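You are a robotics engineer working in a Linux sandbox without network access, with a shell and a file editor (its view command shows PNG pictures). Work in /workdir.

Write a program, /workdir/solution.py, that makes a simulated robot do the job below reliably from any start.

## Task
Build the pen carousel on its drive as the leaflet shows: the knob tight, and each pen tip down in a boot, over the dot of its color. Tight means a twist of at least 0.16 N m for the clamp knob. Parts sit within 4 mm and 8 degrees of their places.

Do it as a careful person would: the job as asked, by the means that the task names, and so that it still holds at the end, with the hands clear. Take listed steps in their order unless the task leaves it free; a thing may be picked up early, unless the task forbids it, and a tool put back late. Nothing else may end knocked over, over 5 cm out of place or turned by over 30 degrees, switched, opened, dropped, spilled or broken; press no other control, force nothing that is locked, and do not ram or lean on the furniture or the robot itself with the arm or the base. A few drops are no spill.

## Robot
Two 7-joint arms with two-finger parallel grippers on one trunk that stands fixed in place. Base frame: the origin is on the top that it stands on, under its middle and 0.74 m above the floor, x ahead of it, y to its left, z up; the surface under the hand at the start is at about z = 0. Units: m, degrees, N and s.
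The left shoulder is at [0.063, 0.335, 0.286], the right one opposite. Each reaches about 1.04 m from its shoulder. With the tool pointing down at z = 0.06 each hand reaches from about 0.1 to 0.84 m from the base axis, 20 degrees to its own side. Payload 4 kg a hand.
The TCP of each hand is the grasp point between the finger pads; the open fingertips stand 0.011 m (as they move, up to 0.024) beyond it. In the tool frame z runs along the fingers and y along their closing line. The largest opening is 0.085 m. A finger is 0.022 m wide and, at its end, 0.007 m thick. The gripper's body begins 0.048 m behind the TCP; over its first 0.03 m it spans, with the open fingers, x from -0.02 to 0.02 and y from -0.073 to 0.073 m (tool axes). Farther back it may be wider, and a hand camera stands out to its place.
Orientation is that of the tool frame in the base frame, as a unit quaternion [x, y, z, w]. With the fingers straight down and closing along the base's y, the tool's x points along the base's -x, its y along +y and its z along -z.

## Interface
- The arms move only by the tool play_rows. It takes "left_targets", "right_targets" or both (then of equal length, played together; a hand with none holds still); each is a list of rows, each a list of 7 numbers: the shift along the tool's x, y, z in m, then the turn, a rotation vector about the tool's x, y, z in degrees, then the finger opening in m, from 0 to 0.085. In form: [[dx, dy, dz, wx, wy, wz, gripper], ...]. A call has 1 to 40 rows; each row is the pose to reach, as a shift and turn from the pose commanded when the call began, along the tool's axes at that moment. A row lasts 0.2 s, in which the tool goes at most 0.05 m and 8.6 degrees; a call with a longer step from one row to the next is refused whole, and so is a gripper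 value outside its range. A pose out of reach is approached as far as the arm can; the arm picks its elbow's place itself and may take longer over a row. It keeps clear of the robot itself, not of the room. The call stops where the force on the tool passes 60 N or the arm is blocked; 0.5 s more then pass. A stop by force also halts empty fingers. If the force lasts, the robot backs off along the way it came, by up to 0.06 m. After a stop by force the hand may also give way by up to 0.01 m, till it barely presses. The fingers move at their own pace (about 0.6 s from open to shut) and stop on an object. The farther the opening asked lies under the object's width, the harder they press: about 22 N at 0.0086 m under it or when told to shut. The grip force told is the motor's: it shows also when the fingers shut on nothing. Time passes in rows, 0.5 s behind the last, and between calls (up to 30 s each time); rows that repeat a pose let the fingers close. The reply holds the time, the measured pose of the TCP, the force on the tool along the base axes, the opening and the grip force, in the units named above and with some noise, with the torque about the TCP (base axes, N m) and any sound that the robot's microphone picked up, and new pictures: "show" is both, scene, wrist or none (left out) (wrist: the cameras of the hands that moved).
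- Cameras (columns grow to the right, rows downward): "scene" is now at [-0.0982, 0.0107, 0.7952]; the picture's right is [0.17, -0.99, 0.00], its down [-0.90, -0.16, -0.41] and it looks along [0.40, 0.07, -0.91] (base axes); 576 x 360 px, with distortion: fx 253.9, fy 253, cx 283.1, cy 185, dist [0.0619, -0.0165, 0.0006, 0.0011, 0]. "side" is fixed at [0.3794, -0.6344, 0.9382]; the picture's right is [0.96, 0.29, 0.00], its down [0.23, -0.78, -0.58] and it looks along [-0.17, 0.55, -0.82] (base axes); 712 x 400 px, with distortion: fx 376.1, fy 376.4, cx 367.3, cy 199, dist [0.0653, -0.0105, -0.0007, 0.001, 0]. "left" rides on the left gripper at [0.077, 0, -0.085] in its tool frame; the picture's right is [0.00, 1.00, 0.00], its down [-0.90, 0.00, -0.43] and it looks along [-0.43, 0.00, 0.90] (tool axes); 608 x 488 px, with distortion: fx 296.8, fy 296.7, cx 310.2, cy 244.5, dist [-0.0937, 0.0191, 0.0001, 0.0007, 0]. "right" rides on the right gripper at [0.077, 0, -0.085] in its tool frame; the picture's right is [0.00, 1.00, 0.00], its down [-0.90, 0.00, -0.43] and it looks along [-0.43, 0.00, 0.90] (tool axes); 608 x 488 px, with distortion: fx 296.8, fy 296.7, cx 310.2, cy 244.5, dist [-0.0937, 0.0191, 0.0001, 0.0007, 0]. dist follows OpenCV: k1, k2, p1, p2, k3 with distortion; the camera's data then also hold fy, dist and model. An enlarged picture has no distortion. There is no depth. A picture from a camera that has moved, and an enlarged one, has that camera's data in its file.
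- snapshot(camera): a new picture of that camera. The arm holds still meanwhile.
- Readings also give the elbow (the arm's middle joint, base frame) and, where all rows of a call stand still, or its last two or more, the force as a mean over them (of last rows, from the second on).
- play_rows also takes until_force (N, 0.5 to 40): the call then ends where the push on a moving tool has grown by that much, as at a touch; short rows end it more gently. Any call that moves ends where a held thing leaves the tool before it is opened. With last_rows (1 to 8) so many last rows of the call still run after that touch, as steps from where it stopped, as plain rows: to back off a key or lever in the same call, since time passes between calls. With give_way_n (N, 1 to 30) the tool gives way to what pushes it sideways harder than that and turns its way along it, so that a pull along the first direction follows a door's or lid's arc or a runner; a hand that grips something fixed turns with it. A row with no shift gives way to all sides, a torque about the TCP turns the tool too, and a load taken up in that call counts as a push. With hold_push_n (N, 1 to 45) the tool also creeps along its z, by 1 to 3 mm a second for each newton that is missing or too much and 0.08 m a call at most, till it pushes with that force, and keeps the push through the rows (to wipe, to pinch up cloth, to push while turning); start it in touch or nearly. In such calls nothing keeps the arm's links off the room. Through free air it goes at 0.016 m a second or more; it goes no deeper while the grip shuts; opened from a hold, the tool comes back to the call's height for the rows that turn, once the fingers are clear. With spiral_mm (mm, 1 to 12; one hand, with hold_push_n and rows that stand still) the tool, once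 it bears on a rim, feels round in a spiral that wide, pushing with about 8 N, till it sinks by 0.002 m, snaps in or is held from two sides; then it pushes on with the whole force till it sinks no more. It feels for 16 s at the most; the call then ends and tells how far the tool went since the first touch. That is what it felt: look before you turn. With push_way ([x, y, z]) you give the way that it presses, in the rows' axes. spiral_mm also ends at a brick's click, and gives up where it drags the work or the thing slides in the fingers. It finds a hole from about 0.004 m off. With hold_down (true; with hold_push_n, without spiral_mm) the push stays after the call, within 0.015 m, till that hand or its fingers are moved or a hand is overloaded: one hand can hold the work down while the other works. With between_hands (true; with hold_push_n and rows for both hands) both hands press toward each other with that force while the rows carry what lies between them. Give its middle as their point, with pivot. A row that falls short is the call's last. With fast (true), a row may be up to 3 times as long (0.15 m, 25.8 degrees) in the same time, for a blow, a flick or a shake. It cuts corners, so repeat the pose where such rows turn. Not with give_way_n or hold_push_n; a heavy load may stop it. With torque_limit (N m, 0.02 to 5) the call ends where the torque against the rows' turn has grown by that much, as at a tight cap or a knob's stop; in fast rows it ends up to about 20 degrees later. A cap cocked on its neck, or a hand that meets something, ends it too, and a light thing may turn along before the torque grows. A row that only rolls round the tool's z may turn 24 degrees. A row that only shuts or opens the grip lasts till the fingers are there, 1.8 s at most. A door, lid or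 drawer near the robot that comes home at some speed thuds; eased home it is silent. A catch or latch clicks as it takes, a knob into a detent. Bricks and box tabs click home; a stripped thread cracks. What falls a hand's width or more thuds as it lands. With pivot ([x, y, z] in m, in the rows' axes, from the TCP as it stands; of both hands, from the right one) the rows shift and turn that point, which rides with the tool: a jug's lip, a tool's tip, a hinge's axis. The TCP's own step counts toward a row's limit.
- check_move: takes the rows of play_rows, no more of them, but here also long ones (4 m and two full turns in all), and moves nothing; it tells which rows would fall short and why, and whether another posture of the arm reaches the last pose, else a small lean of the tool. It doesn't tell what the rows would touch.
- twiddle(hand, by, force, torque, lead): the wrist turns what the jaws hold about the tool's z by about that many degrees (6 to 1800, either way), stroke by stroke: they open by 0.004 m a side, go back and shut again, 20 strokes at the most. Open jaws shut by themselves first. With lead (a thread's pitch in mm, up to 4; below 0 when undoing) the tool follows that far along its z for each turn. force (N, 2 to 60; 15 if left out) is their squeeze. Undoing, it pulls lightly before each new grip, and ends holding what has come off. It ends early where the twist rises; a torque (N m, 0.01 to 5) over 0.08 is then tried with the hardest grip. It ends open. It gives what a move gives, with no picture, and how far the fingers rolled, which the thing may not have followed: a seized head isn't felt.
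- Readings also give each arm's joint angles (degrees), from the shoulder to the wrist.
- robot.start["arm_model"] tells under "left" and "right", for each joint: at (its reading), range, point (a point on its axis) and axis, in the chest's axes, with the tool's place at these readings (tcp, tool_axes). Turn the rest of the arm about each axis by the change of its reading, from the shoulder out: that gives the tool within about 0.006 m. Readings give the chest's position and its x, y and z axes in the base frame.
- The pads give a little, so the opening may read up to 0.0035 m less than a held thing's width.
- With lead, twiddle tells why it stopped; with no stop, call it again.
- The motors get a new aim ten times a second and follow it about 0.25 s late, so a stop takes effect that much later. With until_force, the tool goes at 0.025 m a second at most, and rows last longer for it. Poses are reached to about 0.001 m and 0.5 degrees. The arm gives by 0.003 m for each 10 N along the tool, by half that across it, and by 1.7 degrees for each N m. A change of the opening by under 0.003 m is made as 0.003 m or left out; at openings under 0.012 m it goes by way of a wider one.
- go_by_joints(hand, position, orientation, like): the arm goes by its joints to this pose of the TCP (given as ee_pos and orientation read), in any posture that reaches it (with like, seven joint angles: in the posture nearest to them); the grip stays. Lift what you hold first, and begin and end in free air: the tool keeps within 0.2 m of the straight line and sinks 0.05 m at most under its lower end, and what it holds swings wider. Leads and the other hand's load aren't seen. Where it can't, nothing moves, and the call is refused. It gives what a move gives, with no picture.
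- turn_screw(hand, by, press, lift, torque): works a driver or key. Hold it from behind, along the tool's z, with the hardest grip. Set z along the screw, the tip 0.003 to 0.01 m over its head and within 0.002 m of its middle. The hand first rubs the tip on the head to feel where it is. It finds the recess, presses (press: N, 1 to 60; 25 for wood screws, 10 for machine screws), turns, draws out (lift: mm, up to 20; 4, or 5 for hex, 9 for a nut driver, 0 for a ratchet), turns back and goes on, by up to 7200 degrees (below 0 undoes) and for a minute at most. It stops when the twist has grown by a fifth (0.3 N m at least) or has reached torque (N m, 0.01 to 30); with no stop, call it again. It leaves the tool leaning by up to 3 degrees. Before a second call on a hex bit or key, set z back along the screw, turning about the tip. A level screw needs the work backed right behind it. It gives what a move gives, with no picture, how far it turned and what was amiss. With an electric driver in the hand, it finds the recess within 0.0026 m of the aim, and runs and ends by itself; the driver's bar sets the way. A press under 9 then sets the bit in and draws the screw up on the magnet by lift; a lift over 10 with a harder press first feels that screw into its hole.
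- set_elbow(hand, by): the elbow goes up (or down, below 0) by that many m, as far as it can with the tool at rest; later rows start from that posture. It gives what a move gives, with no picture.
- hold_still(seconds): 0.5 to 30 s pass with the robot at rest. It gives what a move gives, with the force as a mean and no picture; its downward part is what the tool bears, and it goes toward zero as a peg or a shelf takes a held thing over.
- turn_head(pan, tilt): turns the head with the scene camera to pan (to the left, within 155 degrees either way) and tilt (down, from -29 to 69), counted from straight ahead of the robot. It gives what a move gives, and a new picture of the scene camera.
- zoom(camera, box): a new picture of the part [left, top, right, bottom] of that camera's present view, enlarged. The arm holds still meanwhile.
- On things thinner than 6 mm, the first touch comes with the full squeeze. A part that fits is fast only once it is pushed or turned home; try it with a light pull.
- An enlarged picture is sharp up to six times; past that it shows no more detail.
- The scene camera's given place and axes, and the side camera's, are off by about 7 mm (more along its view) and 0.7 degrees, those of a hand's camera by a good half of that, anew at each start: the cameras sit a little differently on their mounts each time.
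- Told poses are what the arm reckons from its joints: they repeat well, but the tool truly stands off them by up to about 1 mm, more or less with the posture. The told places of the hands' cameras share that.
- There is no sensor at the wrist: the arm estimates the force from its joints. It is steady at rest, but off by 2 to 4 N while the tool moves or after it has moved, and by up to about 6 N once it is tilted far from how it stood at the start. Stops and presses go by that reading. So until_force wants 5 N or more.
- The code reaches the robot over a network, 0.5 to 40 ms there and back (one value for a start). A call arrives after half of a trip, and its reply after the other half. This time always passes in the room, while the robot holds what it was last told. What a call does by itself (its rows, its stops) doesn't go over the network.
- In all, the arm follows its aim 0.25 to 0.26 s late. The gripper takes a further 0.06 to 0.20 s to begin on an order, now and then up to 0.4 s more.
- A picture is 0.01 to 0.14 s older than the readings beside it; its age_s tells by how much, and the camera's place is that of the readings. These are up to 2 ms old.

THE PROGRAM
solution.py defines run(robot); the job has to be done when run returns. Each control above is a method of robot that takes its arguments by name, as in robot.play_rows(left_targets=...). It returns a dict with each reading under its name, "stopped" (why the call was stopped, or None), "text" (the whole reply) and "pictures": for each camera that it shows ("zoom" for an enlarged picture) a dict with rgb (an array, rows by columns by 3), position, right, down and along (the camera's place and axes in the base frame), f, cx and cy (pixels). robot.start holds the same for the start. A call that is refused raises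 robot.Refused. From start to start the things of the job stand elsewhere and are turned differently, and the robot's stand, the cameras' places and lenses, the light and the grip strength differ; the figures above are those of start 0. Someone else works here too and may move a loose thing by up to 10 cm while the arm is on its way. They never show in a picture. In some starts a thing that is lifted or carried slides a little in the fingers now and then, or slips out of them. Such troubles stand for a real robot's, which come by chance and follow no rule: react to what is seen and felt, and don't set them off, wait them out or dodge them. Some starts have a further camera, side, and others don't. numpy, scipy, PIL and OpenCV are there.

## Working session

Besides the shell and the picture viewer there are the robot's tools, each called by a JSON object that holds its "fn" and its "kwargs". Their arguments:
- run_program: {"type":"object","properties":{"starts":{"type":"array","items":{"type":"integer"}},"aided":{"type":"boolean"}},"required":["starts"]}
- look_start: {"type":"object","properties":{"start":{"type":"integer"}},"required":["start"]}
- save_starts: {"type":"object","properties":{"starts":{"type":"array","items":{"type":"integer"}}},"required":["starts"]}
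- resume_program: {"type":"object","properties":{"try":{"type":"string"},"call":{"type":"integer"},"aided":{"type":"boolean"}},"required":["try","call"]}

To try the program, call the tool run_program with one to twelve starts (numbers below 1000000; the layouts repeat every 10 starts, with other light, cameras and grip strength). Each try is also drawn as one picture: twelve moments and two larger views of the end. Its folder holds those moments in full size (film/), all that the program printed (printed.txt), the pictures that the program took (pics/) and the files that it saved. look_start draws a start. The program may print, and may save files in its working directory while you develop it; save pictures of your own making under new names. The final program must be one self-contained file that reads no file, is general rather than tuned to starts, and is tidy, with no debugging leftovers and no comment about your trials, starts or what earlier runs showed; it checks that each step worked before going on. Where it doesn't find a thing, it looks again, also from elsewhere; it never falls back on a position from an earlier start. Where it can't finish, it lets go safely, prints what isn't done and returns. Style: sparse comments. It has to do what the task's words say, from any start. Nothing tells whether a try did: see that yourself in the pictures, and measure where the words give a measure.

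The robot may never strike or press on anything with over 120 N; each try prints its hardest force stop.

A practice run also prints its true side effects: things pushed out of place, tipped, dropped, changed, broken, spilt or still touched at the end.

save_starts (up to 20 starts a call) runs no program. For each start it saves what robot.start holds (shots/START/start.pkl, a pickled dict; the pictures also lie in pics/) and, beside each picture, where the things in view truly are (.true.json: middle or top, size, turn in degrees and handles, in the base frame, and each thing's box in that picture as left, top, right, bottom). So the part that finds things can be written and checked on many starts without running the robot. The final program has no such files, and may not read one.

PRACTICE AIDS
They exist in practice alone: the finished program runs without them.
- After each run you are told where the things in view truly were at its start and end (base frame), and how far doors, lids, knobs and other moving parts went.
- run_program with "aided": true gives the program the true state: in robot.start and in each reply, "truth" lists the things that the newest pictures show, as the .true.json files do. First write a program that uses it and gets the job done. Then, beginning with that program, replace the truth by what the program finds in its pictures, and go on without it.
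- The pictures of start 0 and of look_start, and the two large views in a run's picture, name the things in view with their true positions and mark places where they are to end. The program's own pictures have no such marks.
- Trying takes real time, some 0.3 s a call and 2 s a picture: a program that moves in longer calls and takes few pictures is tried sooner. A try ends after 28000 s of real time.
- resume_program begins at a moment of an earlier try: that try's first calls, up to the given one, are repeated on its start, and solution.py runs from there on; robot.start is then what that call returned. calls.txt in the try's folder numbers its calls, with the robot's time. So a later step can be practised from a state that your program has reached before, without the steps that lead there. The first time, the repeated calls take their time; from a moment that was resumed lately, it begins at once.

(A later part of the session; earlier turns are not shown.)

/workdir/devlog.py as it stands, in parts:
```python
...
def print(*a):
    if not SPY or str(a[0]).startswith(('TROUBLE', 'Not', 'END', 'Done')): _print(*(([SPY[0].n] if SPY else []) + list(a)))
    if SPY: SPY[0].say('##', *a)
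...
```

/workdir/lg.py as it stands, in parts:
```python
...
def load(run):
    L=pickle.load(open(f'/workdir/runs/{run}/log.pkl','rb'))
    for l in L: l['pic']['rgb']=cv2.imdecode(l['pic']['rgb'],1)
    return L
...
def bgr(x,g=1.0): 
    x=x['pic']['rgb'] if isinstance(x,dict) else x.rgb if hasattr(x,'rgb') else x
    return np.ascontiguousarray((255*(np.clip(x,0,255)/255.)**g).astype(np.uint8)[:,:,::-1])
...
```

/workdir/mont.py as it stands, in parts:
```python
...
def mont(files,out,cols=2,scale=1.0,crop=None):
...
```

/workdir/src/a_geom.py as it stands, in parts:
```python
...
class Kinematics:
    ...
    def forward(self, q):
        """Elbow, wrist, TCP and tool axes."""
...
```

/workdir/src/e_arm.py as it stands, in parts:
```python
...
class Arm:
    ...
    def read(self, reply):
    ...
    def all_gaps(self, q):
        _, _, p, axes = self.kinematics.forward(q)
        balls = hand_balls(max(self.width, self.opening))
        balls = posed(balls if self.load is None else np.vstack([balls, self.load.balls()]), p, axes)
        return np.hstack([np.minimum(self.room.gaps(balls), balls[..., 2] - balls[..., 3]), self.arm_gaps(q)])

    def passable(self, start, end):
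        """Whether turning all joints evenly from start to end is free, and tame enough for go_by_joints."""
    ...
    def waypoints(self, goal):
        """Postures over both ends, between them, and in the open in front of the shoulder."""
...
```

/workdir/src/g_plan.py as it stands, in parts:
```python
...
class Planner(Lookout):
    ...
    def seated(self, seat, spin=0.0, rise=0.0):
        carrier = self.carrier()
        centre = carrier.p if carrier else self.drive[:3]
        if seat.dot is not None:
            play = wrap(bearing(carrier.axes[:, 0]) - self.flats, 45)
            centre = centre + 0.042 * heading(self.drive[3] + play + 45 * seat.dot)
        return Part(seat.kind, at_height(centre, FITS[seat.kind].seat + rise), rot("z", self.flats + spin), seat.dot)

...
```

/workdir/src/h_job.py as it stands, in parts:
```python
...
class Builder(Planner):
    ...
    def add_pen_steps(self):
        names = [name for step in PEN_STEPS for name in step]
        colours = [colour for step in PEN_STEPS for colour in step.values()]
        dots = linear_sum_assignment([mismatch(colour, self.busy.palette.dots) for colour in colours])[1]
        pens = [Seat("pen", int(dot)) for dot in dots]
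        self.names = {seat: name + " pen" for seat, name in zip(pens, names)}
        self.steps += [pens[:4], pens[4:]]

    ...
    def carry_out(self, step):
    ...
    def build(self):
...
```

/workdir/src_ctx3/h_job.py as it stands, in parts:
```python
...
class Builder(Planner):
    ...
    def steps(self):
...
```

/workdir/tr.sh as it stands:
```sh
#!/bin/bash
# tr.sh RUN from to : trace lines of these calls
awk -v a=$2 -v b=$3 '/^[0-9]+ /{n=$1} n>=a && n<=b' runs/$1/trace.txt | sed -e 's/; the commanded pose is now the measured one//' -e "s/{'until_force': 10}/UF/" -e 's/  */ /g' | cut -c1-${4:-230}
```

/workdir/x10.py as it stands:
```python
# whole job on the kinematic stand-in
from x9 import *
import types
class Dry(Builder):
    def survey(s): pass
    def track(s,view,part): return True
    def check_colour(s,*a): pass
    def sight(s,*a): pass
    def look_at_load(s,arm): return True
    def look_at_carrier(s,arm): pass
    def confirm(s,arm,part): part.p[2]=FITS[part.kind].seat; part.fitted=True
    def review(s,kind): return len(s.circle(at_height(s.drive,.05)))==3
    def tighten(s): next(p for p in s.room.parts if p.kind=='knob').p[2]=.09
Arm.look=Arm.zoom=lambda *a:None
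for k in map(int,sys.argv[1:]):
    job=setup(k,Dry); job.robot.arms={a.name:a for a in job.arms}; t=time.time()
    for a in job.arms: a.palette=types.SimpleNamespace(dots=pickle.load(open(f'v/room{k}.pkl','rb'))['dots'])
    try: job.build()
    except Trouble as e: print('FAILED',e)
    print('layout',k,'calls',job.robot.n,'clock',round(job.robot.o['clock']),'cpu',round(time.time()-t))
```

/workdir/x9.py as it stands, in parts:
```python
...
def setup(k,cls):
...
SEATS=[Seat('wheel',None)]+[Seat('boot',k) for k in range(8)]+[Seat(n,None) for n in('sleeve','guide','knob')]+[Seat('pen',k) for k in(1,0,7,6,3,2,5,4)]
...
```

```bash
cd /workdir && grep -E "^## +(review|hunt|locate|TROUBLE|confirm|seat|take|lay)" runs/015_start50/trace.txt | sed -e 's/  */ /g' | cut -c1-150 | sed -n 40,100p; ./tr.sh 015_start55 160 222 200 | grep -v "go_b"
```

```text
## lay [0.39 0.21 0.0086] cost 3.4
## TROUBLE stopped (left hand): the held thing left the tool; the commanded pose is now the measured one
## hunt boot None [0.3286 0.3034 0.01 ] 3
## locate boot [0.3299 0.3035 0.0082] [-0.59 0.81 0.06] support 0.77 colour 0.99 open 0.23
## take boot None left cost 5.2 [0.3299 0.3033 0.0082] 0.016 0.028 0
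## lay [0.45 0.27 0.0088] cost 5.5
## take boot None left cost 5.0 [0.4502 0.2692 0.0079] 0.016 0.028 0
## TROUBLE stopped in row 5 (left hand): the held thing left the tool; the commanded pose is now the measured one
## hunt boot None [0.4479 0.2684 0.01 ] 3
## locate boot [0.449 0.2693 0.0082] [ 1. -0.07 0.05] support 0.85 colour 0.98 open -0.03
## take boot None left cost 5.0 [0.4488 0.2691 0.0082] 0.016 0.028 0
## lay [0.45 0.3 0.0086] cost 5.0
## take boot None left cost 5.0 [0.45 0.2997 0.0079] 0.016 0.028 0
## lay [0.45 0.3 0.0086] cost 5.0
## take boot None left cost 5.0 [0.4499 0.2996 0.0079] 0.016 0.028 0
## lay [0.45 0.33 0.0086] cost 5.1
## take boot None left cost 5.0 [0.4502 0.3297 0.0079] 0.016 0.028 0
## TROUBLE stopped in row 5 (left hand): the held thing left the tool; the commanded pose is now the measured one
## hunt boot None [0.4027 0.3234 0.01 ] 3
## locate boot [0.4052 0.324 0.0095] [-0.02 -0. 1. ] support 0.92 colour 0.98 open 1.77
## take boot None left cost 0.9 [0.4052 0.324 0.0095] 0.016 0.028 1
## seat Seat(kind='boot', dot=6) fall 0.9 cost 0.8 [-0.0213 0.0137 0.1249]
## confirm boot [-0.0076 -0.3023 0. ] 0.92
## take boot 2 left cost 1.8 [0.3156 0.0655 0.0428] 0.016 0.028 0
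## lay [0.45 0.21 0.0101] cost 6.1
## take boot 2 left cost 1.8 [0.4497 0.2102 0.0094] 0.016 0.028 0
## TROUBLE stopped in row 5 (left hand): the held thing left the tool; the commanded pose is now the measured one
## hunt boot 2 [0.4476 0.209 0.01 ] 3
## locate boot [0.4479 0.2109 0.0094] [-0.02 -0.01 1. ] support 0.96 colour 1.00 open 2.04
## take boot 2 left cost 1.6 [0.4478 0.2108 0.0094] 0.016 0.028 0
## TROUBLE the fingers didn't get the boot
## TROUBLE the boot isn't where it was
## hunt boot 2 [0.4448 0.2115 0.01 ] 3
## locate boot [0.446 0.2102 0.0097] [-0.02 -0.01 1. ] support 0.87 colour 1.00 open 2.05
## take boot 2 left cost 1.8 [0.4464 0.2104 0.0097] 0.016 0.028 -14
## seat Seat(kind='boot', dot=2) fall 0.8 cost 1.0 [ 0.2544 -0.4681 0.0711]
## confirm boot [ 0.008 -0.2444 0. ] 0.9
## take boot 2 left cost 1.8 [0.3146 0.065 0.0428] 0.016 0.023 -15
## TROUBLE the fingers didn't get the boot
## TROUBLE the boot isn't where it was
## hunt boot 2 [0.2845 0.0704 0.01 ] 3
## locate boot [0.2963 0.0709 0.0426] [-0.02 0.02 1. ] support 0.83 colour 0.89 open 1.51
## take boot 2 left cost 2.5 [0.2963 0.0706 0.0426] 0.016 0.028 0
## TROUBLE the fingers didn't get the boot
## take boot 2 right cost 2.5 [0.2955 0.0708 0.0426] 0.016 0.028 0
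## seat Seat(kind='boot', dot=2) fall 2.8 cost 1.2 [ 0.4719 -0.6188 2.0435]
## confirm boot [1.0368 0.288 0. ] 0.9
## take boot 2 right cost 1.7 [0.3145 0.0656 0.0428] 0.016 0.023 -15
## TROUBLE stopped in row 5 (right hand): the held thing left the tool; the commanded pose is now the measured one
## hunt boot 2 [0.3093 0.064 0.01 ] 3
## locate boot [0.3162 0.066 0.0457] [-0.39 -0.04 -0.92] support 0.78 colour 0.84 open -1.51
## take boot 2 right cost 2.1 [0.3165 0.0667 0.0457] 0.016 0.028 0
## seat Seat(kind='boot', dot=2) fall 3.2 cost 1.1 [2.3438 0.8002 2.4337]
## lay [ 0.45 -0.45 0.0101] cost 2.2
## take boot 2 right cost 1.7 [ 0.4462 -0.4516 0.0094] 0.016 0.028 -15
## seat Seat(kind='boot', dot=2) fall 0.6 cost 1.0 [ 0.085 -0.2132 -0.1695]
## confirm boot [0.0626 0.1079 0. ] 0.9
## take boot 2 right cost 1.8 [0.3132 0.065 0.0428] 0.016 0.02 0
## lay [ 0.45 -0.45 0.0101] cost 6.4
## take boot 2 right cost 1.4 [ 0.45 -0.4521 0.0094] 0.016 0.028 0
## seat Seat(kind='boot', dot=2) fall 3.6 cost 1.0 [1.0462 1.7015 2.8658]
160 play r 272+1.2 [ 0.5174 -0.0421 0.07 ] q [ 66 49 54 104 -63 43 -130] F [-0.1, -1.4, -0.4] w 0.0284 0.0 (2, [-9.2, -0.3, 51.2, 28.0]) 
161 play r 274+2.1 [ 0.5172 -0.0427 0.0341] q [ 63 52 50 105 -68 40 -126] F [-0.1, -0.6, 1.3] w 0.0284 0.0 (8, [9.1, 0.0, 33.8, 28.0]) UF 
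162 play r 276+1.5 [ 0.5173 -0.0427 0.035 ] q [ 63 52 50 105 -68 40 -126] F [0.0, -1.1, 0.0] w 0.0135 6.6 (1, [0.0, 0.0, 0.0, 12.0]) 
163 play r 276+1.0 [ 0.5174 -0.0426 0.0706] q [ 65 49 53 104 -63 43 -130] F [-0.9, 0.4, -1.6] w 0.0116 0.1 (5, [-18.1, 0.0, -67.6, 12.0]) stopped in row 3 (right hand): the held thing left the tool
## TROUBLE stopped in row 3 (right hand): the held thing left the tool
164 play r 278+1.5 [ 0.5168 -0.0425 0.1602] q [ 70 42 62 99 -51 53 -140] F [0.5, -0.8, -1.8] w 0.0116 0.0 (5, [-23.1, -0.1, -86.4, 12.0]) 
167 zoom r [124, 0, 484, 290] # 47
170 zoom r [202, 115, 418, 289] # 48
175 zoom l [207, 110, 426, 286] # 49
## hunt boot None [ 0.5212 -0.0412 0.01 ] 0
179 zoom r [124, 0, 484, 290] # 50
181 zoom r [124, 0, 484, 290] # 51
183 zoom r [124, 0, 484, 290] # 52
185 zoom r [124, 0, 484, 290] # 53
187 zoom r [124, 0, 484, 290] # 54
189 zoom r [124, 0, 484, 290] # 55
192 zoom l [124, 0, 484, 290] # 56
194 zoom l [124, 0, 484, 290] # 57
196 zoom l [124, 0, 484, 290] # 58
198 zoom l [124, 0, 484, 290] # 59
200 zoom l [124, 0, 484, 290] # 60
202 zoom l [124, 0, 484, 290] # 61
205 zoom l [229, 145, 406, 287] # 62
## track boot [0.9482 0.0849 0. ] 0.96 open 0.82
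## take boot None left cost 1.0 [0.4532 0.0018 0.0093] 0.016 0.028 0
206 play l 342+1.6 [0.4538 0.0006 0.0704] q [ 40 43 0 91 0 47 -10] F [-1.7, -1.1, 2.4] w 0.0284 0.1 (2, [0.8, -0.5, 50.0, 28.0]) 
207 play l 344+2.1 [0.4533 0.001 0.0353] q [ 40 46 0 92 0 42 -10] F [-1.2, -1.8, 1.3] w 0.0284 0.0 (8, [0.0, 0.0, 35.0, 28.0]) UF 
208 play l 345+0.9 [0.4533 0.001 0.0354] q [ 40 46 0 92 0 42 -10] F [-1.2, -1.9, 1.5] w 0.0129 7.3 (1, [0.0, 0.0, 0.0, 12.0]) 
209 play l 347+1.6 [0.4536 0.0009 0.1064] q [ 40 39 0 89 0 52 -10] F [-1.7, -1.2, -0.9] w 0.0132 4.9 (5, [0.0, 0.0, -70.0, 12.0]) 
211 zoom l [224, 205, 420, 362] # 63
## load boot [0.5326 0.0265 0.3526] 0.63 [ 0. -2.5875 -0. ] 0.65
212 zoom l [174, 165, 384, 333] # 64
## carrier [0.068 0.034] -0.1 0.68
213 play l 349+0.9 [ 0.3169 -0.0685 0.1602] q [ 56 31 -1 94 1 56 -13] F [-0.6, -1.3, -0.1] w 0.0132 5.3 (1, [-0.3, -0.2, -0.0, 12.0]) 
214 play l 354+4.4 [ 0.3167 -0.0684 0.0698] q [ 56 39 -1 99 1 42 -13] F [-0.3, -1.3, 1.5] w 0.0132 5.4 (19, [0.2, -0.0, 90.7, 12.0]) UF 
## seat Seat(kind='boot', dot=6) fall 0.9 cost 0.7 [-0.1062 0.0041 0.1495]
215 play l 355+0.9 [ 0.3167 -0.0684 0.0699] q [ 56 39 -1 99 1 42 -13] F [-0.2, -1.3, 1.6] w 0.0211 0.0 (1, [0.0, 0.0, 0.0, 21.0]) 
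216 play l 356+1.1 [ 0.3164 -0.068 0.1051] q [ 56 36 -2 97 1 47 -13] F [-0.1, -0.7, -1.2] w 0.0211 0.1 (3, [-0.1, 0.0, -35.0, 21.0]) 
217 play l 357+0.9 [ 0.3173 -0.0685 0.1552] q [ 56 31 -2 94 1 55 -13] F [-1.2, -0.8, -0.6] w 0.0211 0.0 (2, [0.1, -0.0, -50.0, 21.0]) 
218 zoom l [257, 168, 380, 266] # 65
## confirm boot [-0.4381 -0.0729 0. ] 0.95
## TROUBLE the boot isn't in sight
220 zoom l [124, 0, 484, 290] # 66
222 zoom l [208, 110, 427, 286] # 67
```

```bash
cd /workdir && ./tr.sh 015_start52 156 184 200 | grep -v "go_b\|zoom"; echo ......; ./tr.sh 015_start52 245 700 170 | grep "^##"
```

```text
156 play l 275+0.9 [ 0.2359 -0.0454 0.1555] q [ 64 24 -1 106 1 50 -50] F [2.4, -0.3, -0.8] w 0.0218 0.1 (2, [-0.0, 0.1, -50.0, 21.0]) 
## confirm boot [0.1294 0.3881 0. ] 0.97
## track boot [ 0.1865 -0.5192 0. ] 0.97 open 0.82
## take boot None left cost 1.0 [0.1313 0.0311 0.0093] 0.016 0.028 0
160 play l 281+1.5 [0.1301 0.031 0.0705] q [ 78 25 1 131 -1 24 -76] F [1.3, -0.5, 1.7] w 0.0285 0.0 (2, [0.2, 0.5, 50.0, 28.0]) 
161 play l 283+2.1 [0.1299 0.0313 0.0352] q [ 77 31 1 132 -1 17 -76] F [1.5, 0.0, 1.8] w 0.0285 0.0 (8, [0.0, 0.0, 35.0, 28.0]) UF 
162 play l 284+0.9 [0.1299 0.0313 0.0352] q [ 77 31 1 132 -1 17 -76] F [1.2, -0.4, 2.6] w 0.0134 5.3 (1, [0.0, 0.0, 0.0, 12.0]) 
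163 play l 286+1.5 [0.1299 0.0314 0.1059] q [ 78 20 2 129 -1 32 -76] F [2.3, -0.4, -1.0] w 0.0134 5.3 (5, [0.0, 0.0, -70.0, 12.0]) 
## load boot [-0.7264 0.8658 -0.4965] 0.67 [-0. -2.3709 -0. ] 0.65
## carrier [ 0.1378 -0.4239] -0.4 0.77
167 play l 288+0.9 [ 0.223 -0.0759 0.1605] q [ 68 27 0 101 0 52 -98] F [0.4, 0.8, 0.1] w 0.0134 4.8 (1, [0.0, -0.8, 0.0, 12.0]) 
168 play l 293+4.3 [ 0.2244 -0.0753 0.0714] q [ 68 36 1 107 0 38 -98] F [3.0, 1.3, 3.6] w 0.0131 5.3 (19, [-0.2, 0.2, 90.7, 12.0]) UF 
## seat Seat(kind='boot', dot=4) fall 2.7 cost 0.9 [ 1.7758 -0.0977 1.9489]
169 play l 294+1.4 [ 0.2246 -0.0752 0.0715] q [ 68 36 1 106 0 38 -98] F [1.3, -1.9, -0.1] w 0.0211 0.1 (1, [0.0, 0.0, 0.0, 21.0]) 
170 play l 295+1.1 [ 0.2227 -0.0751 0.1047] q [ 68 32 1 105 -1 43 -98] F [0.5, -2.2, 2.3] w 0.0211 0.0 (3, [0.1, -0.1, -35.0, 21.0]) 
171 play l 296+0.9 [ 0.2226 -0.0752 0.1546] q [ 69 27 1 102 0 51 -98] F [2.6, -0.6, 0.1] w 0.0211 0.0 (2, [-0.1, 0.1, -50.0, 21.0]) 
## confirm boot [3.3316 1.2644 0. ] 0.93
## TROUBLE the boot doesn't seem to sit right
## hunt boot 4 [ 0.219 -0.0794 0.01 ] 3
## locate boot [ 0.2255 -0.0753 0.0453] [-0.35 -0.08 -0.93] support 0.78 colour 0.89 open -1.52
## track boot [-0.2346 0.3421 0. ] 0.88 open 0.53
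## take boot 4 left cost 2.4 [ 0.2252 -0.075 0.0453] 0.016 0.028 5
183 play l 314+1.2 [ 0.2278 -0.0759 0.1064] q [61 35 -4 98 -5 52 90] F [3.0, -0.7, 2.2] w 0.0282 0.1 (2, [3.3, 4.1, 50.4, 28.0]) 
184 play l 316+1.9 [ 0.2279 -0.0758 0.0711] q [ 61 39 -4 100 -4 47 90] F [0.5, -0.1, 1.8] w 0.0282 0.1 (7, [-3.3, -3.7, 34.6, 28.0]) UF 
......
## review boot 0 [-0.1216 -0.3222 0.0588] 0.8
## review boot 1 [ 0.0192 0.1656 -0.3492] 0.85
## review boot 2 [ 0.1726 0.1937 -0.2549] 0.87
## review boot 3 [-0.0229 0.6723 -0.1869] 0.91
## review boot 4 [-0.0594 0.4236 -0.0142] 0.85
## review boot 5 [-0.858 0.6254 0.0453] 0.82
## review boot 6 [-0.8133 0.2242 -0.0702] 0.87
## review boot 7 [-0.5064 -0.317 -0.1712] 0.86
## track sleeve [0.0629 0.322 0. ] 0.97 
## take sleeve None left cost 1.3 [ 0.0182 -0.2017 0.0085] 0.025 0.037000000000000005 15
## load sleeve [-0.7585 1.4918 -0.5433] 0.97 [ 0. 0.2911 -0. ] 0.97
## carrier [-0.3443 0.1529] -1.0 0.72
## seat Seat(kind='sleeve', dot=None) fall 2.6 cost 0.2 [ 0.0306 -0.0436 -0.4016]
## confirm sleeve [0.1092 0.5412 0. ] 0.92
## track guide [-0.3142 0.261 0. ] 0.73 
## take guide None right cost 0.5 [ 0.3211 -0.2633 0.01 ] 0.028 0.04 0
## load guide [-0.9032 0.7776 -0.6228] 0.81 [-0.0001 -0.1661 0.0595] 0.83
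## carrier [ 0.0248 -0.0643] -0.9 0.43
## seat Seat(kind='guide', dot=None) fall 0.8 cost 0.2 [0.239 0.2996 0.0521]
## confirm guide [-0.0334 -0.5602 0. ] 0.76
## track knob [ 0.2471 -0.1592 0. ] 0.91 
## take knob None right cost 0.3 [ 0.4626 -0.3436 0.012 ] 0.0292 0.0412 0
## load knob [0.0314 0.5779 0.0216] 0.79 [-0. -1.0907 0. ] 0.86
## carrier [-0.3039 -0.1757] -0.1 0.70
## seat Seat(kind='knob', dot=None) fall 0.8 cost 0.0 [0.3943 0.2192 0.1777]
## confirm knob [0.7431 0.6877 0. ] 0.94
## knob [ 0.2662 -0.0759 0.0898] 0.87 2
## track pen [-0.6753 -2.9244 0. ] 0.94 
## colour 0 [0.4 3.15 2.72 3.81 0.85 1.73 3.88 1.83]
## take pen 0 right cost 1.0 [ 0.3429 -0.4442 0.0082] 0.012 0.024 -45
## load pen [0.037 0.5878 0.0256] 0.82 [ 1.2885 0.9008 -1.836 ] 0.86
## pen [ 1.7914 0.6916 -2.4874] [ 1.6363 -0.0729 -2.3738] 0.84
## carrier [-0.2962 0.4376] -0.0 0.73
## seat Seat(kind='pen', dot=0) fall 3.2 cost 1.1 [0.0822 0.2362 0.1934]
## confirm pen [ 0.1638 -0.5021 0. ] 0.92
## track pen [ 0.9169 -0.7138 0. ] 0.94 
## colour 7 [1.98 4.46 3.87 3.78 1.07 3.53 2.01 0.08]
## take pen 7 left cost 3.4 [ 0.3816 -0.3566 0.0082] 0.012 0.024 45
## load pen [-0.6462 -0.6055 -0.3898] 0.87 [-1.1223 -1.7846 1.9447] 0.90
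## pen [-1.4011 -0.4583 0.9588] [-1.3298 -2.835 2.3143] 0.90
## carrier [-0.3052 -0.2761] -0.1 0.72
## lay [0.42 0.18 0.0089] cost 2.5
## track pen [-1.6492 0.3185 0. ] 0.7 
## colour 7 [1.87 4.57 3.79 3.89 1.11 3.42 2.12 0.13]
## take pen 7 left cost 1.2 [0.4184 0.1803 0.0082] 0.012 0.024 57
## load pen [-0.4606 0.6249 -0.2943] 0.81 [ 0.0766 1.8215 -0.1463] 0.83
## pen [-1.8542 0.549 1.6752] [ 0.5099 1.0125 -0.832 ] 0.81
## carrier [-0.5084 -0.5713] -0.1 0.74
## load pen [0.7153 0.732 0.4665] 0.84 [-0.9114 -4.1348 1.372 ] 0.84
## pen [0.5626 0.9652 0.7076] [-0.8719 -4.2234 1.3178] 0.83
## carrier [-0.4956 0.0221] -0.2 0.78
## load pen [ 0.4601 -0.1565 0.2957] 0.90 [ 0.3503 -0.4145 -0.5485] 0.89
## pen [ 0.5313 -0.1439 0.1305] [ 0.4742 1.2289 -0.726 ] 0.86
## carrier [-0.1993 0.4335] -0.2 0.77
## seat Seat(kind='pen', dot=7) fall 2.3 cost 0.2 [-0.7087 0.3385 -0.6542]
## confirm pen [-0.6848 -2.5021 0. ] 0.87
## TROUBLE the blue pen doesn't seem to sit right
## hunt pen 7 [ 0.2999 -0.0872 0.01 ] 3
## locate pen [ 0.2957 -0.1065 0.0757] [-0. -0.02 1. ] support 0.77 colour 0.75 open 0.61
## track pen [ 0.4608 -0.3379 0. ] 0.94 
## colour 1 [2.96 0.11 0.68 0.72 1.45 1.41 2.54 4.55]
## take pen 1 left cost 5.1 [ 0.1473 -0.2856 0.0082] 0.012 0.024 20
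## lay [0.33 0.12 0.0089] cost 3.3
## track pen [-1.5886 0.9425 0. ] 0.67 flipped 
## colour 1 [2.46 0.61 0.47 1.25 1.29 0.94 3.02 4.38]
## track pen [-0.5241 -0.1108 -0. ] 0.69 
## colour 1 [2.75 0.34 0.63 0.95 1.46 1.21 2.77 4.66]
## take pen 1 left cost 4.1 [0.3279 0.1208 0.0082] 0.012 0.024 -20
## lay [0.39 0.12 0.0097] cost 2.0
## track pen [-1.078 -0.9138 -0. ] 0.87 flipped 
## colour 1 [2.98 0.1 0.8 0.72 1.55 1.43 2.55 4.55]
## track pen [-1.7486 -3.137 -0. ] 0.56 
## TROUBLE the orange pen isn't where it was
## hunt pen 1 [0.3875 0.1171 0.01 ] 3
## locate pen [0.3879 0.1179 0.0087] [0.51 0.85 0.14] support 0.92 colour 0.98 open -0.12
## track pen [-0.3104 0.1956 0. ] 0.93 
## colour 1 [2.75 0.36 0.71 0.97 1.53 1.21 2.8 4.65]
## take pen 1 left cost 1.4 [0.3876 0.1181 0.0087] 0.012 0.024 35
## load pen [-1.6428 0.0892 -0.9244] 0.86 [ 0.5612 -1.5088 -1.0434] 0.85
## pen [-2.506 0.1418 1.249 ] [ 0.6034 -4.2954 -1.1757] 0.92
## carrier [-0.1695 -0.5925] -1.9 0.71
## seat Seat(kind='pen', dot=1) fall 3.1 cost 0.2 [-0.0131 -0.277 0.0987]
## confirm pen [-0.1958 -0.34 0. ] 0.93
## track pen [-0.1493 -0.0802 0. ] 0.9 
## colour 6 [4.07 2.48 2.26 1.86 0.88 3.86 0.33 2.19]
## take pen 6 left cost 7.6 [ 0.1745 -0.1067 0.0082] 0.003 0.01 0
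## lay [0.33 0.15 0.0089] cost 2.6
## track pen [ 0.1672 1.7568 -0. ] 0.85 
## colour 6 [4.02 2.43 2.75 1.79 1.1 3.84 0.08 2.12]
## take pen 6 right cost 1.6 [0.3302 0.1518 0.0082] 0.012 0.024 35
## load pen [ 0.0604 -0.6582 0.0332] 0.84 [-0.2787 2.997 0.5179] 0.87
## pen [-0.6736 -0.6178 0.7246] [-0.193 3.0496 0.3508] 0.87
## carrier [-0.1864 2.1024] -1.2 0.74
## seat Seat(kind='pen', dot=6) fall 2.8 cost 0.2 [ 0.5715 -0.2203 -0.1518]
## confirm pen [0.8177 0.2128 0. ] 0.89
## review pen 0 [ 0.2476 -1.0912 -0.6258] 0.79
## review pen 7 [ 0.9927 -1.449 -0.2943] 0.78
## review pen 1 [-0.2874 -1.433 -0.5643] 0.85
## review pen 6 [ 0.6908 -1.5423 0.1357] 0.79
## track pen [0.0605 0.2748 0. ] 0.95 
## colour 3 [3.73 0.74 1.08 0.06 1.38 2.18 1.79 3.78]
## take pen 3 left cost 1.5 [ 0.0931 -0.0227 0.0082] 0.012 0.024 35
## load pen [-1.2688 0.5725 -0.7067] 0.91 [ 0.7602 -0.0231 -1.3624] 0.91
## pen [-2.3284 0.5746 1.2454] [ 0.7577 -0.7629 -1.3808] 0.91
## carrier [0.1245 0.1848] -1.3 0.47
## seat Seat(kind='pen', dot=3) fall 2.9 cost 0.2 [ 0.4792 -0.3779 -0.124 ]
## confirm pen [-0.5112 -4.2964 0. ] 0.93
## TROUBLE the yellow pen doesn't seem to sit right
## hunt pen 3 [ 0.23 -0.0302 0.01 ] 3
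## locate pen [ 0.2378 -0.0446 0.0769] [-0.02 -0.03 1. ] support 0.76 colour 0.68 open -0.85
## track pen [ 0.1417 -0.0526 -0. ] 0.95 
## colour 5 [1.59 1.44 1.23 2.13 1.48 0.21 3.93 3.5 ]
## take pen 5 left cost 4.0 [ 0.3991 -0.0805 0.0082] 0.0164 0.0284 0
## lay [0.42 0.18 0.0089] cost 2.9
## track pen [0.0401 1.2294 0. ] 0.35 
## TROUBLE the red pen isn't where it was
## hunt pen 5 [0.4176 0.1832 0.01 ] 3
## locate pen [0.4177 0.1836 0.0084] [-0.89 -0.43 0.16] support 0.81 colour 0.99 open -0.26
## track pen [0.7644 0.4385 0. ] 0.93 
## colour 5 [1.57 1.49 1.35 2.16 1.46 0.25 3.92 3.48]
## take pen 5 right cost 1.6 [0.4185 0.1841 0.0084] 0.012 0.024 45
## load pen [0.0724 0.0476 0.0431] 0.79 [ 1.174 -4.0015 -2.1132] 0.89
## pen [-0.609 -0.0371 0.8491] [ 1.2475 -4.5543 -2.2486] 0.89
## carrier [-0.4413 0.9702] -1.4 0.81
## seat Seat(kind='pen', dot=5) fall 3.2 cost 0.9 [-0.3013 0.055 0.2052]
## confirm pen [ 0.9793 -0.6878 0. ] 0.92
## track pen [ 0.6031 0.8225 -0. ] 0.91 
## colour 2 [2.66 0.75 0.08 1.24 0.93 1.18 2.84 4.55]
## take pen 2 right cost 4.1 [ 0.433 -0.2168 0.0082] 0.0164 0.0284 -25
## lay [ 0.42 -0.27 0.0089] cost 1.5
## track pen [-1.4791 0.5315 -0. ] 0.62 
## colour 2 [2.4 1.04 0.28 1.43 0.74 1.18 2.74 4.1 ]
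## track pen [-0.0653 0.1619 0. ] 0.65 
## colour 2 [2.6 1. 0.26 1.36 0.76 1.31 2.69 4.36]
## take pen 2 right cost 1.9 [ 0.4185 -0.2693 0.0082] 0.012 0.024 57
## TROUBLE stopped in row 4 (right hand): the held thing left the tool
## hunt pen 2 [ 0.4166 -0.2662 0.01 ] 3
## locate pen [ 0.4178 -0.2663 0.0086] [0.07 0.98 0.16] support 0.80 colour 0.93 open 0.22
## track pen [-0.0789 -2.0962 0. ] 0.94 
## colour 2 [2.17 0.91 0.15 1.25 0.8 1.07 2.42 3.68]
## take pen 2 right cost 2.3 [ 0.4177 -0.2684 0.0086] 0.012 0.024 -45
## load pen [ 0.4269 -0.4956 0.2958] 0.82 [-1.8404 3.1075 2.5671] 0.67
## pen [ 1.7705 -1.224 -2.5265] [-3.3787 2.9548 4.9595] 0.89
## carrier [-0.6107 0.3621] -0.9 0.74
## load pen [ 0.4048 -0.4452 0.281 ] 0.83 [-1.2693 0.7938 1.8466] 0.84
## pen [ 0.0928 -0.3174 0.6289] [-1.0809 0.3027 1.5949] 0.79
## carrier [-0.5215 -0.1684] -1.1 0.72
## seat Seat(kind='pen', dot=2) fall 3.2 cost 1.7 [-0.4135 0.2973 0.2448]
## confirm pen [-0.9676 0.3385 0. ] 0.96
## track pen [-0.3112 -0.7598 -0. ] 0.9 
## colour 4 [1.05 1.42 0.87 1.42 0.15 1.21 0.95 0.98]
## take pen 4 right cost 4.8 [ 0.3662 -0.1665 0.0082] 0.012 0.019 -20
## TROUBLE stopped in row 5 (right hand): the held thing left the tool
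## hunt pen 4 [ 0.3876 -0.1413 0.01 ] 3
## locate pen [ 0.3881 -0.1399 0.0088] [-0.57 -0.81 0.14] support 0.81 colour 0.83 open 0.11
## track pen [0.26 0.2202 0. ] 0.89 
## colour 4 [1.22 1.44 0.81 1.43 0.13 1.33 1.02 1.18]
## take pen 4 right cost 4.1 [ 0.3883 -0.1397 0.0088] 0.0164 0.0284 0
## lay [ 0.42 -0.21 0.0092] cost 2.7
## track pen [0.9553 0.8506 0. ] 0.89 
## colour 4 [1.21 1.39 0.71 1.39 0.15 1.31 1.01 1.17]
## take pen 4 right cost 1.4 [ 0.421 -0.2091 0.0082] 0.012 0.024 57
## load pen [-0.8159 1.5754 -0.5175] 0.74 [-0.3355 -4.0576 0.6376] 0.82
## pen [-2.7081 1.4966 1.6394] [-0.2527 -6.1644 0.5408] 0.78
## carrier [ 0.1202 -0.7544] 0.4 0.80
## seat Seat(kind='pen', dot=4) fall 3.2 cost 0.6 [ 0.2231 -0.2324 0.1873]
## confirm pen [-0.604 -0.1616 0. ] 0.87
## review pen 0 [-0.5774 1.1479 -0.1632] 0.81
## review pen 7 [-0.0048 0.9961 0.0416] 0.8
## review pen 1 [-0.3903 0.5592 -0.232 ] 0.86
## review pen 6 [-0.153 1.1126 -0.0405] 0.83
## review pen 3 [-0.1035 1.2637 -0.4021] 0.81
## review pen 5 [ 0.4488 0.2182 -0.0322] 0.91
## review pen 2 [-0.7147 0.7507 -0.0803] 0.84
## review pen 4 [-0.5212 0.213 0.128 ] 0.81
```

```bash
cd /workdir && grep -B1 -E "track pen|confirm pen" runs/015_start52/trace.txt | grep -v "^--" | paste - - | sed -e 's/  */ /g' | awk '{print}' | cut -c1-140 | grep -E " 0\.[3-7][0-9]? |flipped|-2.50|-4.29"
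```

```text
353 zoom l [225, 148, 401, 289] # 95	## track pen [-1.6492 0.3185 0. ] 0.7 
373 zoom l [254, 167, 374, 264] # 102	## confirm pen [-0.6848 -2.5021 0. ] 0.87
397 zoom l [229, 164, 399, 301] # 108	## track pen [-1.5886 0.9425 0. ] 0.67 flipped 
399 zoom l [227, 169, 401, 309] # 109	## track pen [-0.5241 -0.1108 -0. ] 0.69 
411 zoom l [224, 133, 402, 276] # 110	## track pen [-1.078 -0.9138 -0. ] 0.87 flipped 
414 zoom l [227, 158, 399, 296] # 111	## track pen [-1.7486 -3.137 -0. ] 0.56 
494 zoom l [252, 154, 375, 252] # 131	## confirm pen [-0.5112 -4.2964 0. ] 0.93
520 zoom r [225, 143, 398, 282] # 137	## track pen [0.0401 1.2294 0. ] 0.35 
565 zoom r [226, 149, 398, 286] # 147	## track pen [-1.4791 0.5315 -0. ] 0.62 
567 zoom r [226, 149, 398, 287] # 148	## track pen [-0.0653 0.1619 0. ] 0.65 
```

```bash
cd /workdir && cat mont.py; cat > g2.py <<'E'
from lg import *
L=load(sys.argv[1]); ims=[]
for i in map(int,sys.argv[2:]):
    im=bgr(L[i],.8); cv2.putText(im,str(i),(5,25),0,.8,(0,255,255),2); ims.append(cv2.resize(im,(400,321),interpolation=cv2.INTER_AREA))
mont(ims,'v/a.png',4)
E
python g2.py 015_start52 95 102 108 109 110 111 131 137 147 148 100 101
```

```text
import cv2, numpy as np, sys
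def mont(files,out,cols=2,scale=1.0,crop=None):
    ims=[]
    for f in files:
        im=cv2.imread(f) if isinstance(f,str) else f
        if crop: im=im[crop[1]:crop[3],crop[0]:crop[2]]
        ims.append(cv2.resize(im,None,fx=scale,fy=scale,interpolation=cv2.INTER_CUBIC))
    h=max(i.shape[0] for i in ims); w=max(i.shape[1] for i in ims)
    rows=(len(ims)+cols-1)//cols
    o=np.zeros((rows*h,cols*w,3),np.uint8)
    for k,i in enumerate(ims):
        o[(k//cols)*h:(k//cols)*h+i.shape[0],(k%cols)*w:(k%cols)*w+i.shape[1]]=i
    cv2.imwrite(out,o)
if __name__=='__main__':
    mont(sys.argv[4:],sys.argv[1],int(sys.argv[2]),float(sys.argv[3]))
```

View /workdir/v/a.png

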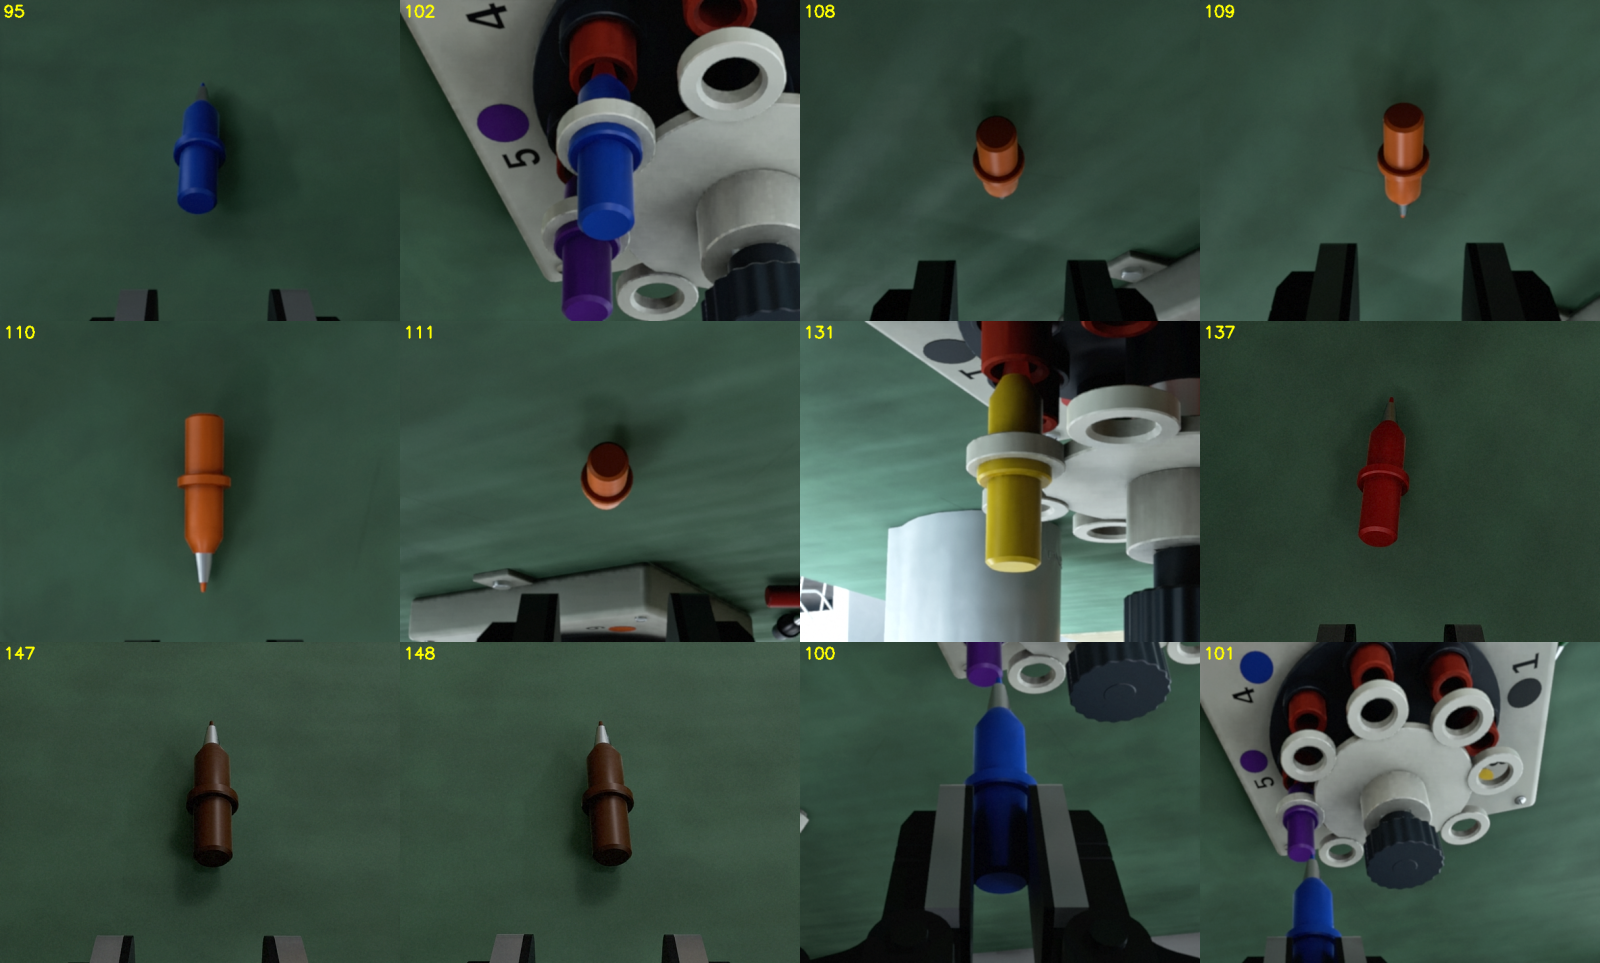

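```bash
cd /workdir && grep -v "no free way" v/o7.txt | tail -8; cat > z7.py <<'E'
import sys; sys.argv=sys.argv[:1]
from x10 import *
job=setup(7,Dry); job.robot.arms={a.name:a for a in job.arms}
for a in job.arms: a.palette=types.SimpleNamespace(dots=pickle.load(open(f'v/room7.pkl','rb'))['dots'])
job.room.parts=[p for p in job.room.parts if p.kind=='pen']
for seat in SEATS[:12]:
    x=job.seated(seat); x.fitted=True; job.room.parts.append(x)
job.add_pen_steps()
tr=Arm.travel
def travel(arm,p,axes,goal):
    try: tr(arm,p,axes,goal)
    except Trouble:
        print('from',arm.name,arm.p,arm.q.round(),'to',p,goal.round(),arm.load is not None)
        q=np.linspace(arm.q,goal,12); g=arm.all_gaps(q); print(g.min(1),g.argmin(1),g.shape); print(arm.kinematics.forward(q)[2])
        W=arm.waypoints(goal); print(len(W),arm.all_gaps(W).min(1).round(3),[int(arm.passable(arm.q,w)) for w in W],[int(arm.passable(w,goal)) for w in W]); sys.exit()
Arm.travel=travel
for step in job.steps[-2:]: job.carry_out(step)
E
python z7.py
```

```text
lay [ 0.39   -0.24    0.0089] cost 2.1
take pen 4 right cost 1.0 [ 0.39   -0.24    0.0082] 0.012 0.024 57
   seat Seat(kind='pen', dot=4) fall 3.0 cost 0.3 [ 0.  0. -0.]
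take pen 3 right cost 4.0 [ 0.3282 -0.4651  0.0082] 0.0164 0.0284 0
lay [ 0.42   -0.39    0.0089] cost 3.3
take pen 3 right cost 2.6 [ 0.42   -0.39    0.0082] 0.012 0.024 35
   seat Seat(kind='pen', dot=3) fall 3.0 cost 1.6 [ 0.  0. -0.]
layout 7 calls 298 clock 564 cpu 87
take pen 6 left cost 4.2 [ 0.1289 -0.0428  0.0082] 0.012 0.024 0
lay [0.39  0.09  0.009] cost 2.6
take pen 6 left cost 1.9 [0.39   0.09   0.0082] 0.012 0.024 -45
   seat Seat(kind='pen', dot=6) fall 3.0 cost 0.9 [0. 0. 0.]
take pen 7 left cost 5.6 [ 0.0113 -0.1077  0.0082] 0.012 0.024 -20
lay [0.3    0.12   0.0089] cost 2.5
take pen 7 right cost 1.4 [0.3    0.12   0.0082] 0.012 0.024 35
   seat Seat(kind='pen', dot=7) fall 3.0 cost 0.2 [ 0. -0. -0.]
take pen 0 right cost 6.7 [ 0.1897 -0.4231  0.0082] 0.003 0.015 -30
lay [ 0.45   -0.39    0.0093] cost 2.7
take pen 0 left cost 1.6 [ 0.45   -0.39    0.0086] 0.012 0.024 57
   seat Seat(kind='pen', dot=0) fall 3.0 cost 0.2 [ 0.  0. -0.]
take pen 1 left cost 7.7 [ 0.1448 -0.351   0.0082] 0.003 0.015 -30
lay [0.42   0.09   0.0089] cost 2.0
take pen 1 right cost 1.0 [0.42   0.09   0.0082] 0.012 0.024 45
   seat Seat(kind='pen', dot=1) fall 3.0 cost 0.2 [0. 0. 0.]
take pen 4 right cost 4.3 [ 0.3841 -0.0728  0.0082] 0.0164 0.0284 0
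lay [ 0.39   -0.24    0.0089] cost 2.1
take pen 4 right cost 1.0 [ 0.39   -0.24    0.0082] 0.012 0.024 57
   seat Seat(kind='pen', dot=4) fall 3.0 cost 0.3 [ 0.  0. -0.]
take pen 3 right cost 4.0 [ 0.3282 -0.4651  0.0082] 0.0164 0.0284 0
lay [ 0.42   -0.39    0.0089] cost 3.3
take pen 3 right cost 2.6 [ 0.42   -0.39    0.0082] 0.012 0.024 35
   seat Seat(kind='pen', dot=3) fall 3.0 cost 1.6 [ 0.  0. -0.]
take pen 5 left cost 4.2 [ 0.1408 -0.1595  0.0082] 0.0164 0.0284 0
lay [0.39   0.09   0.0089] cost 3.6
take pen 5 left cost 3.1 [0.39   0.09   0.0082] 0.012 0.024 57
   seat Seat(kind='pen', dot=5) fall 3.0 cost 1.3 [0. 0. 0.]
take pen 2 left cost 6.8 [ 0.0123 -0.2305  0.0082] 0.012 0.024 0
lay [0.39   0.09   0.0122] cost 2.5
take pen 2 right cost 1.4 [0.39   0.09   0.0082] 0.012 0.024 45
   seat Seat(kind='pen', dot=2) fall 3.0 cost 0.6 [ 0. -0. -0.]
```

```bash
cd /workdir && python - <<'E'
s=open('z7.py').read()
a=s.index("job.room.parts=[p"); b=s.index("tr=Arm.travel")
s=s[:a]+s[b:]
s=s.replace("for step in job.steps[-2:]: job.carry_out(step)","job.build()")
open('z7.py','w').write(s)
E
python z7.py | tail -22
```

```text
lay [ 0.39   -0.24    0.0089] cost 2.1
take pen 4 right cost 1.0 [ 0.39   -0.24    0.0082] 0.012 0.024 57
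   seat Seat(kind='pen', dot=4) fall 3.0 cost 0.3 [ 0.  0. -0.]
take pen 3 right cost 4.0 [ 0.3282 -0.4651  0.0082] 0.0164 0.0284 0
lay [ 0.42   -0.39    0.0089] cost 3.3
take pen 3 right cost 2.6 [ 0.42   -0.39    0.0082] 0.012 0.024 35
   seat Seat(kind='pen', dot=3) fall 3.0 cost 1.6 [ 0.  0. -0.]
from right [0.1726 0.0175 0.1551] [ 73.  56. -43.  88.  48. 109.   3.] to [ 0.36 -0.45  0.4 ] [-22.   1.   0.  88.  -0.  91.  22.] False
[0.0223 0.0054 0.05   0.05   0.05   0.05   0.05   0.0448 0.05   0.05   0.05   0.05  ] [59 73  0  0  0  0  0 66  0  0  0  0] (12, 90)
[[ 0.1726  0.0175  0.1551]
 [ 0.2256 -0.0107  0.1787]
 [ 0.2709 -0.0463  0.2013]
 [ 0.3082 -0.087   0.2229]
 [ 0.3374 -0.1309  0.2437]
 [ 0.359  -0.1766  0.2639]
 [ 0.3739 -0.2228  0.284 ]
 [ 0.3827 -0.2691  0.3044]
 [ 0.3858 -0.3151  0.3256]
 [ 0.3833 -0.3607  0.3483]
 [ 0.3749 -0.4059  0.373 ]
 [ 0.36   -0.45    0.4   ]]
28 [0.034 0.006 0.05  0.05  0.05  0.05  0.05  0.05  0.05  0.05  0.05  0.05  0.05  0.05  0.05  0.05  0.05  0.05  0.05  0.05  0.05  0.05  0.05  0.05  0.05  0.05  0.05  0.05 ] [0, 0, 0, 0, 0, 0, 0, 0, 0, 0, 0, 0, 0, 0, 0, 0, 0, 0, 0, 0, 0, 0, 0, 0, 0, 0, 0, 0] [1, 1, 1, 1, 1, 1, 1, 1, 1, 1, 1, 1, 1, 1, 1, 1, 1, 1, 1, 1, 1, 1, 1, 1, 1, 1, 1, 1]
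```

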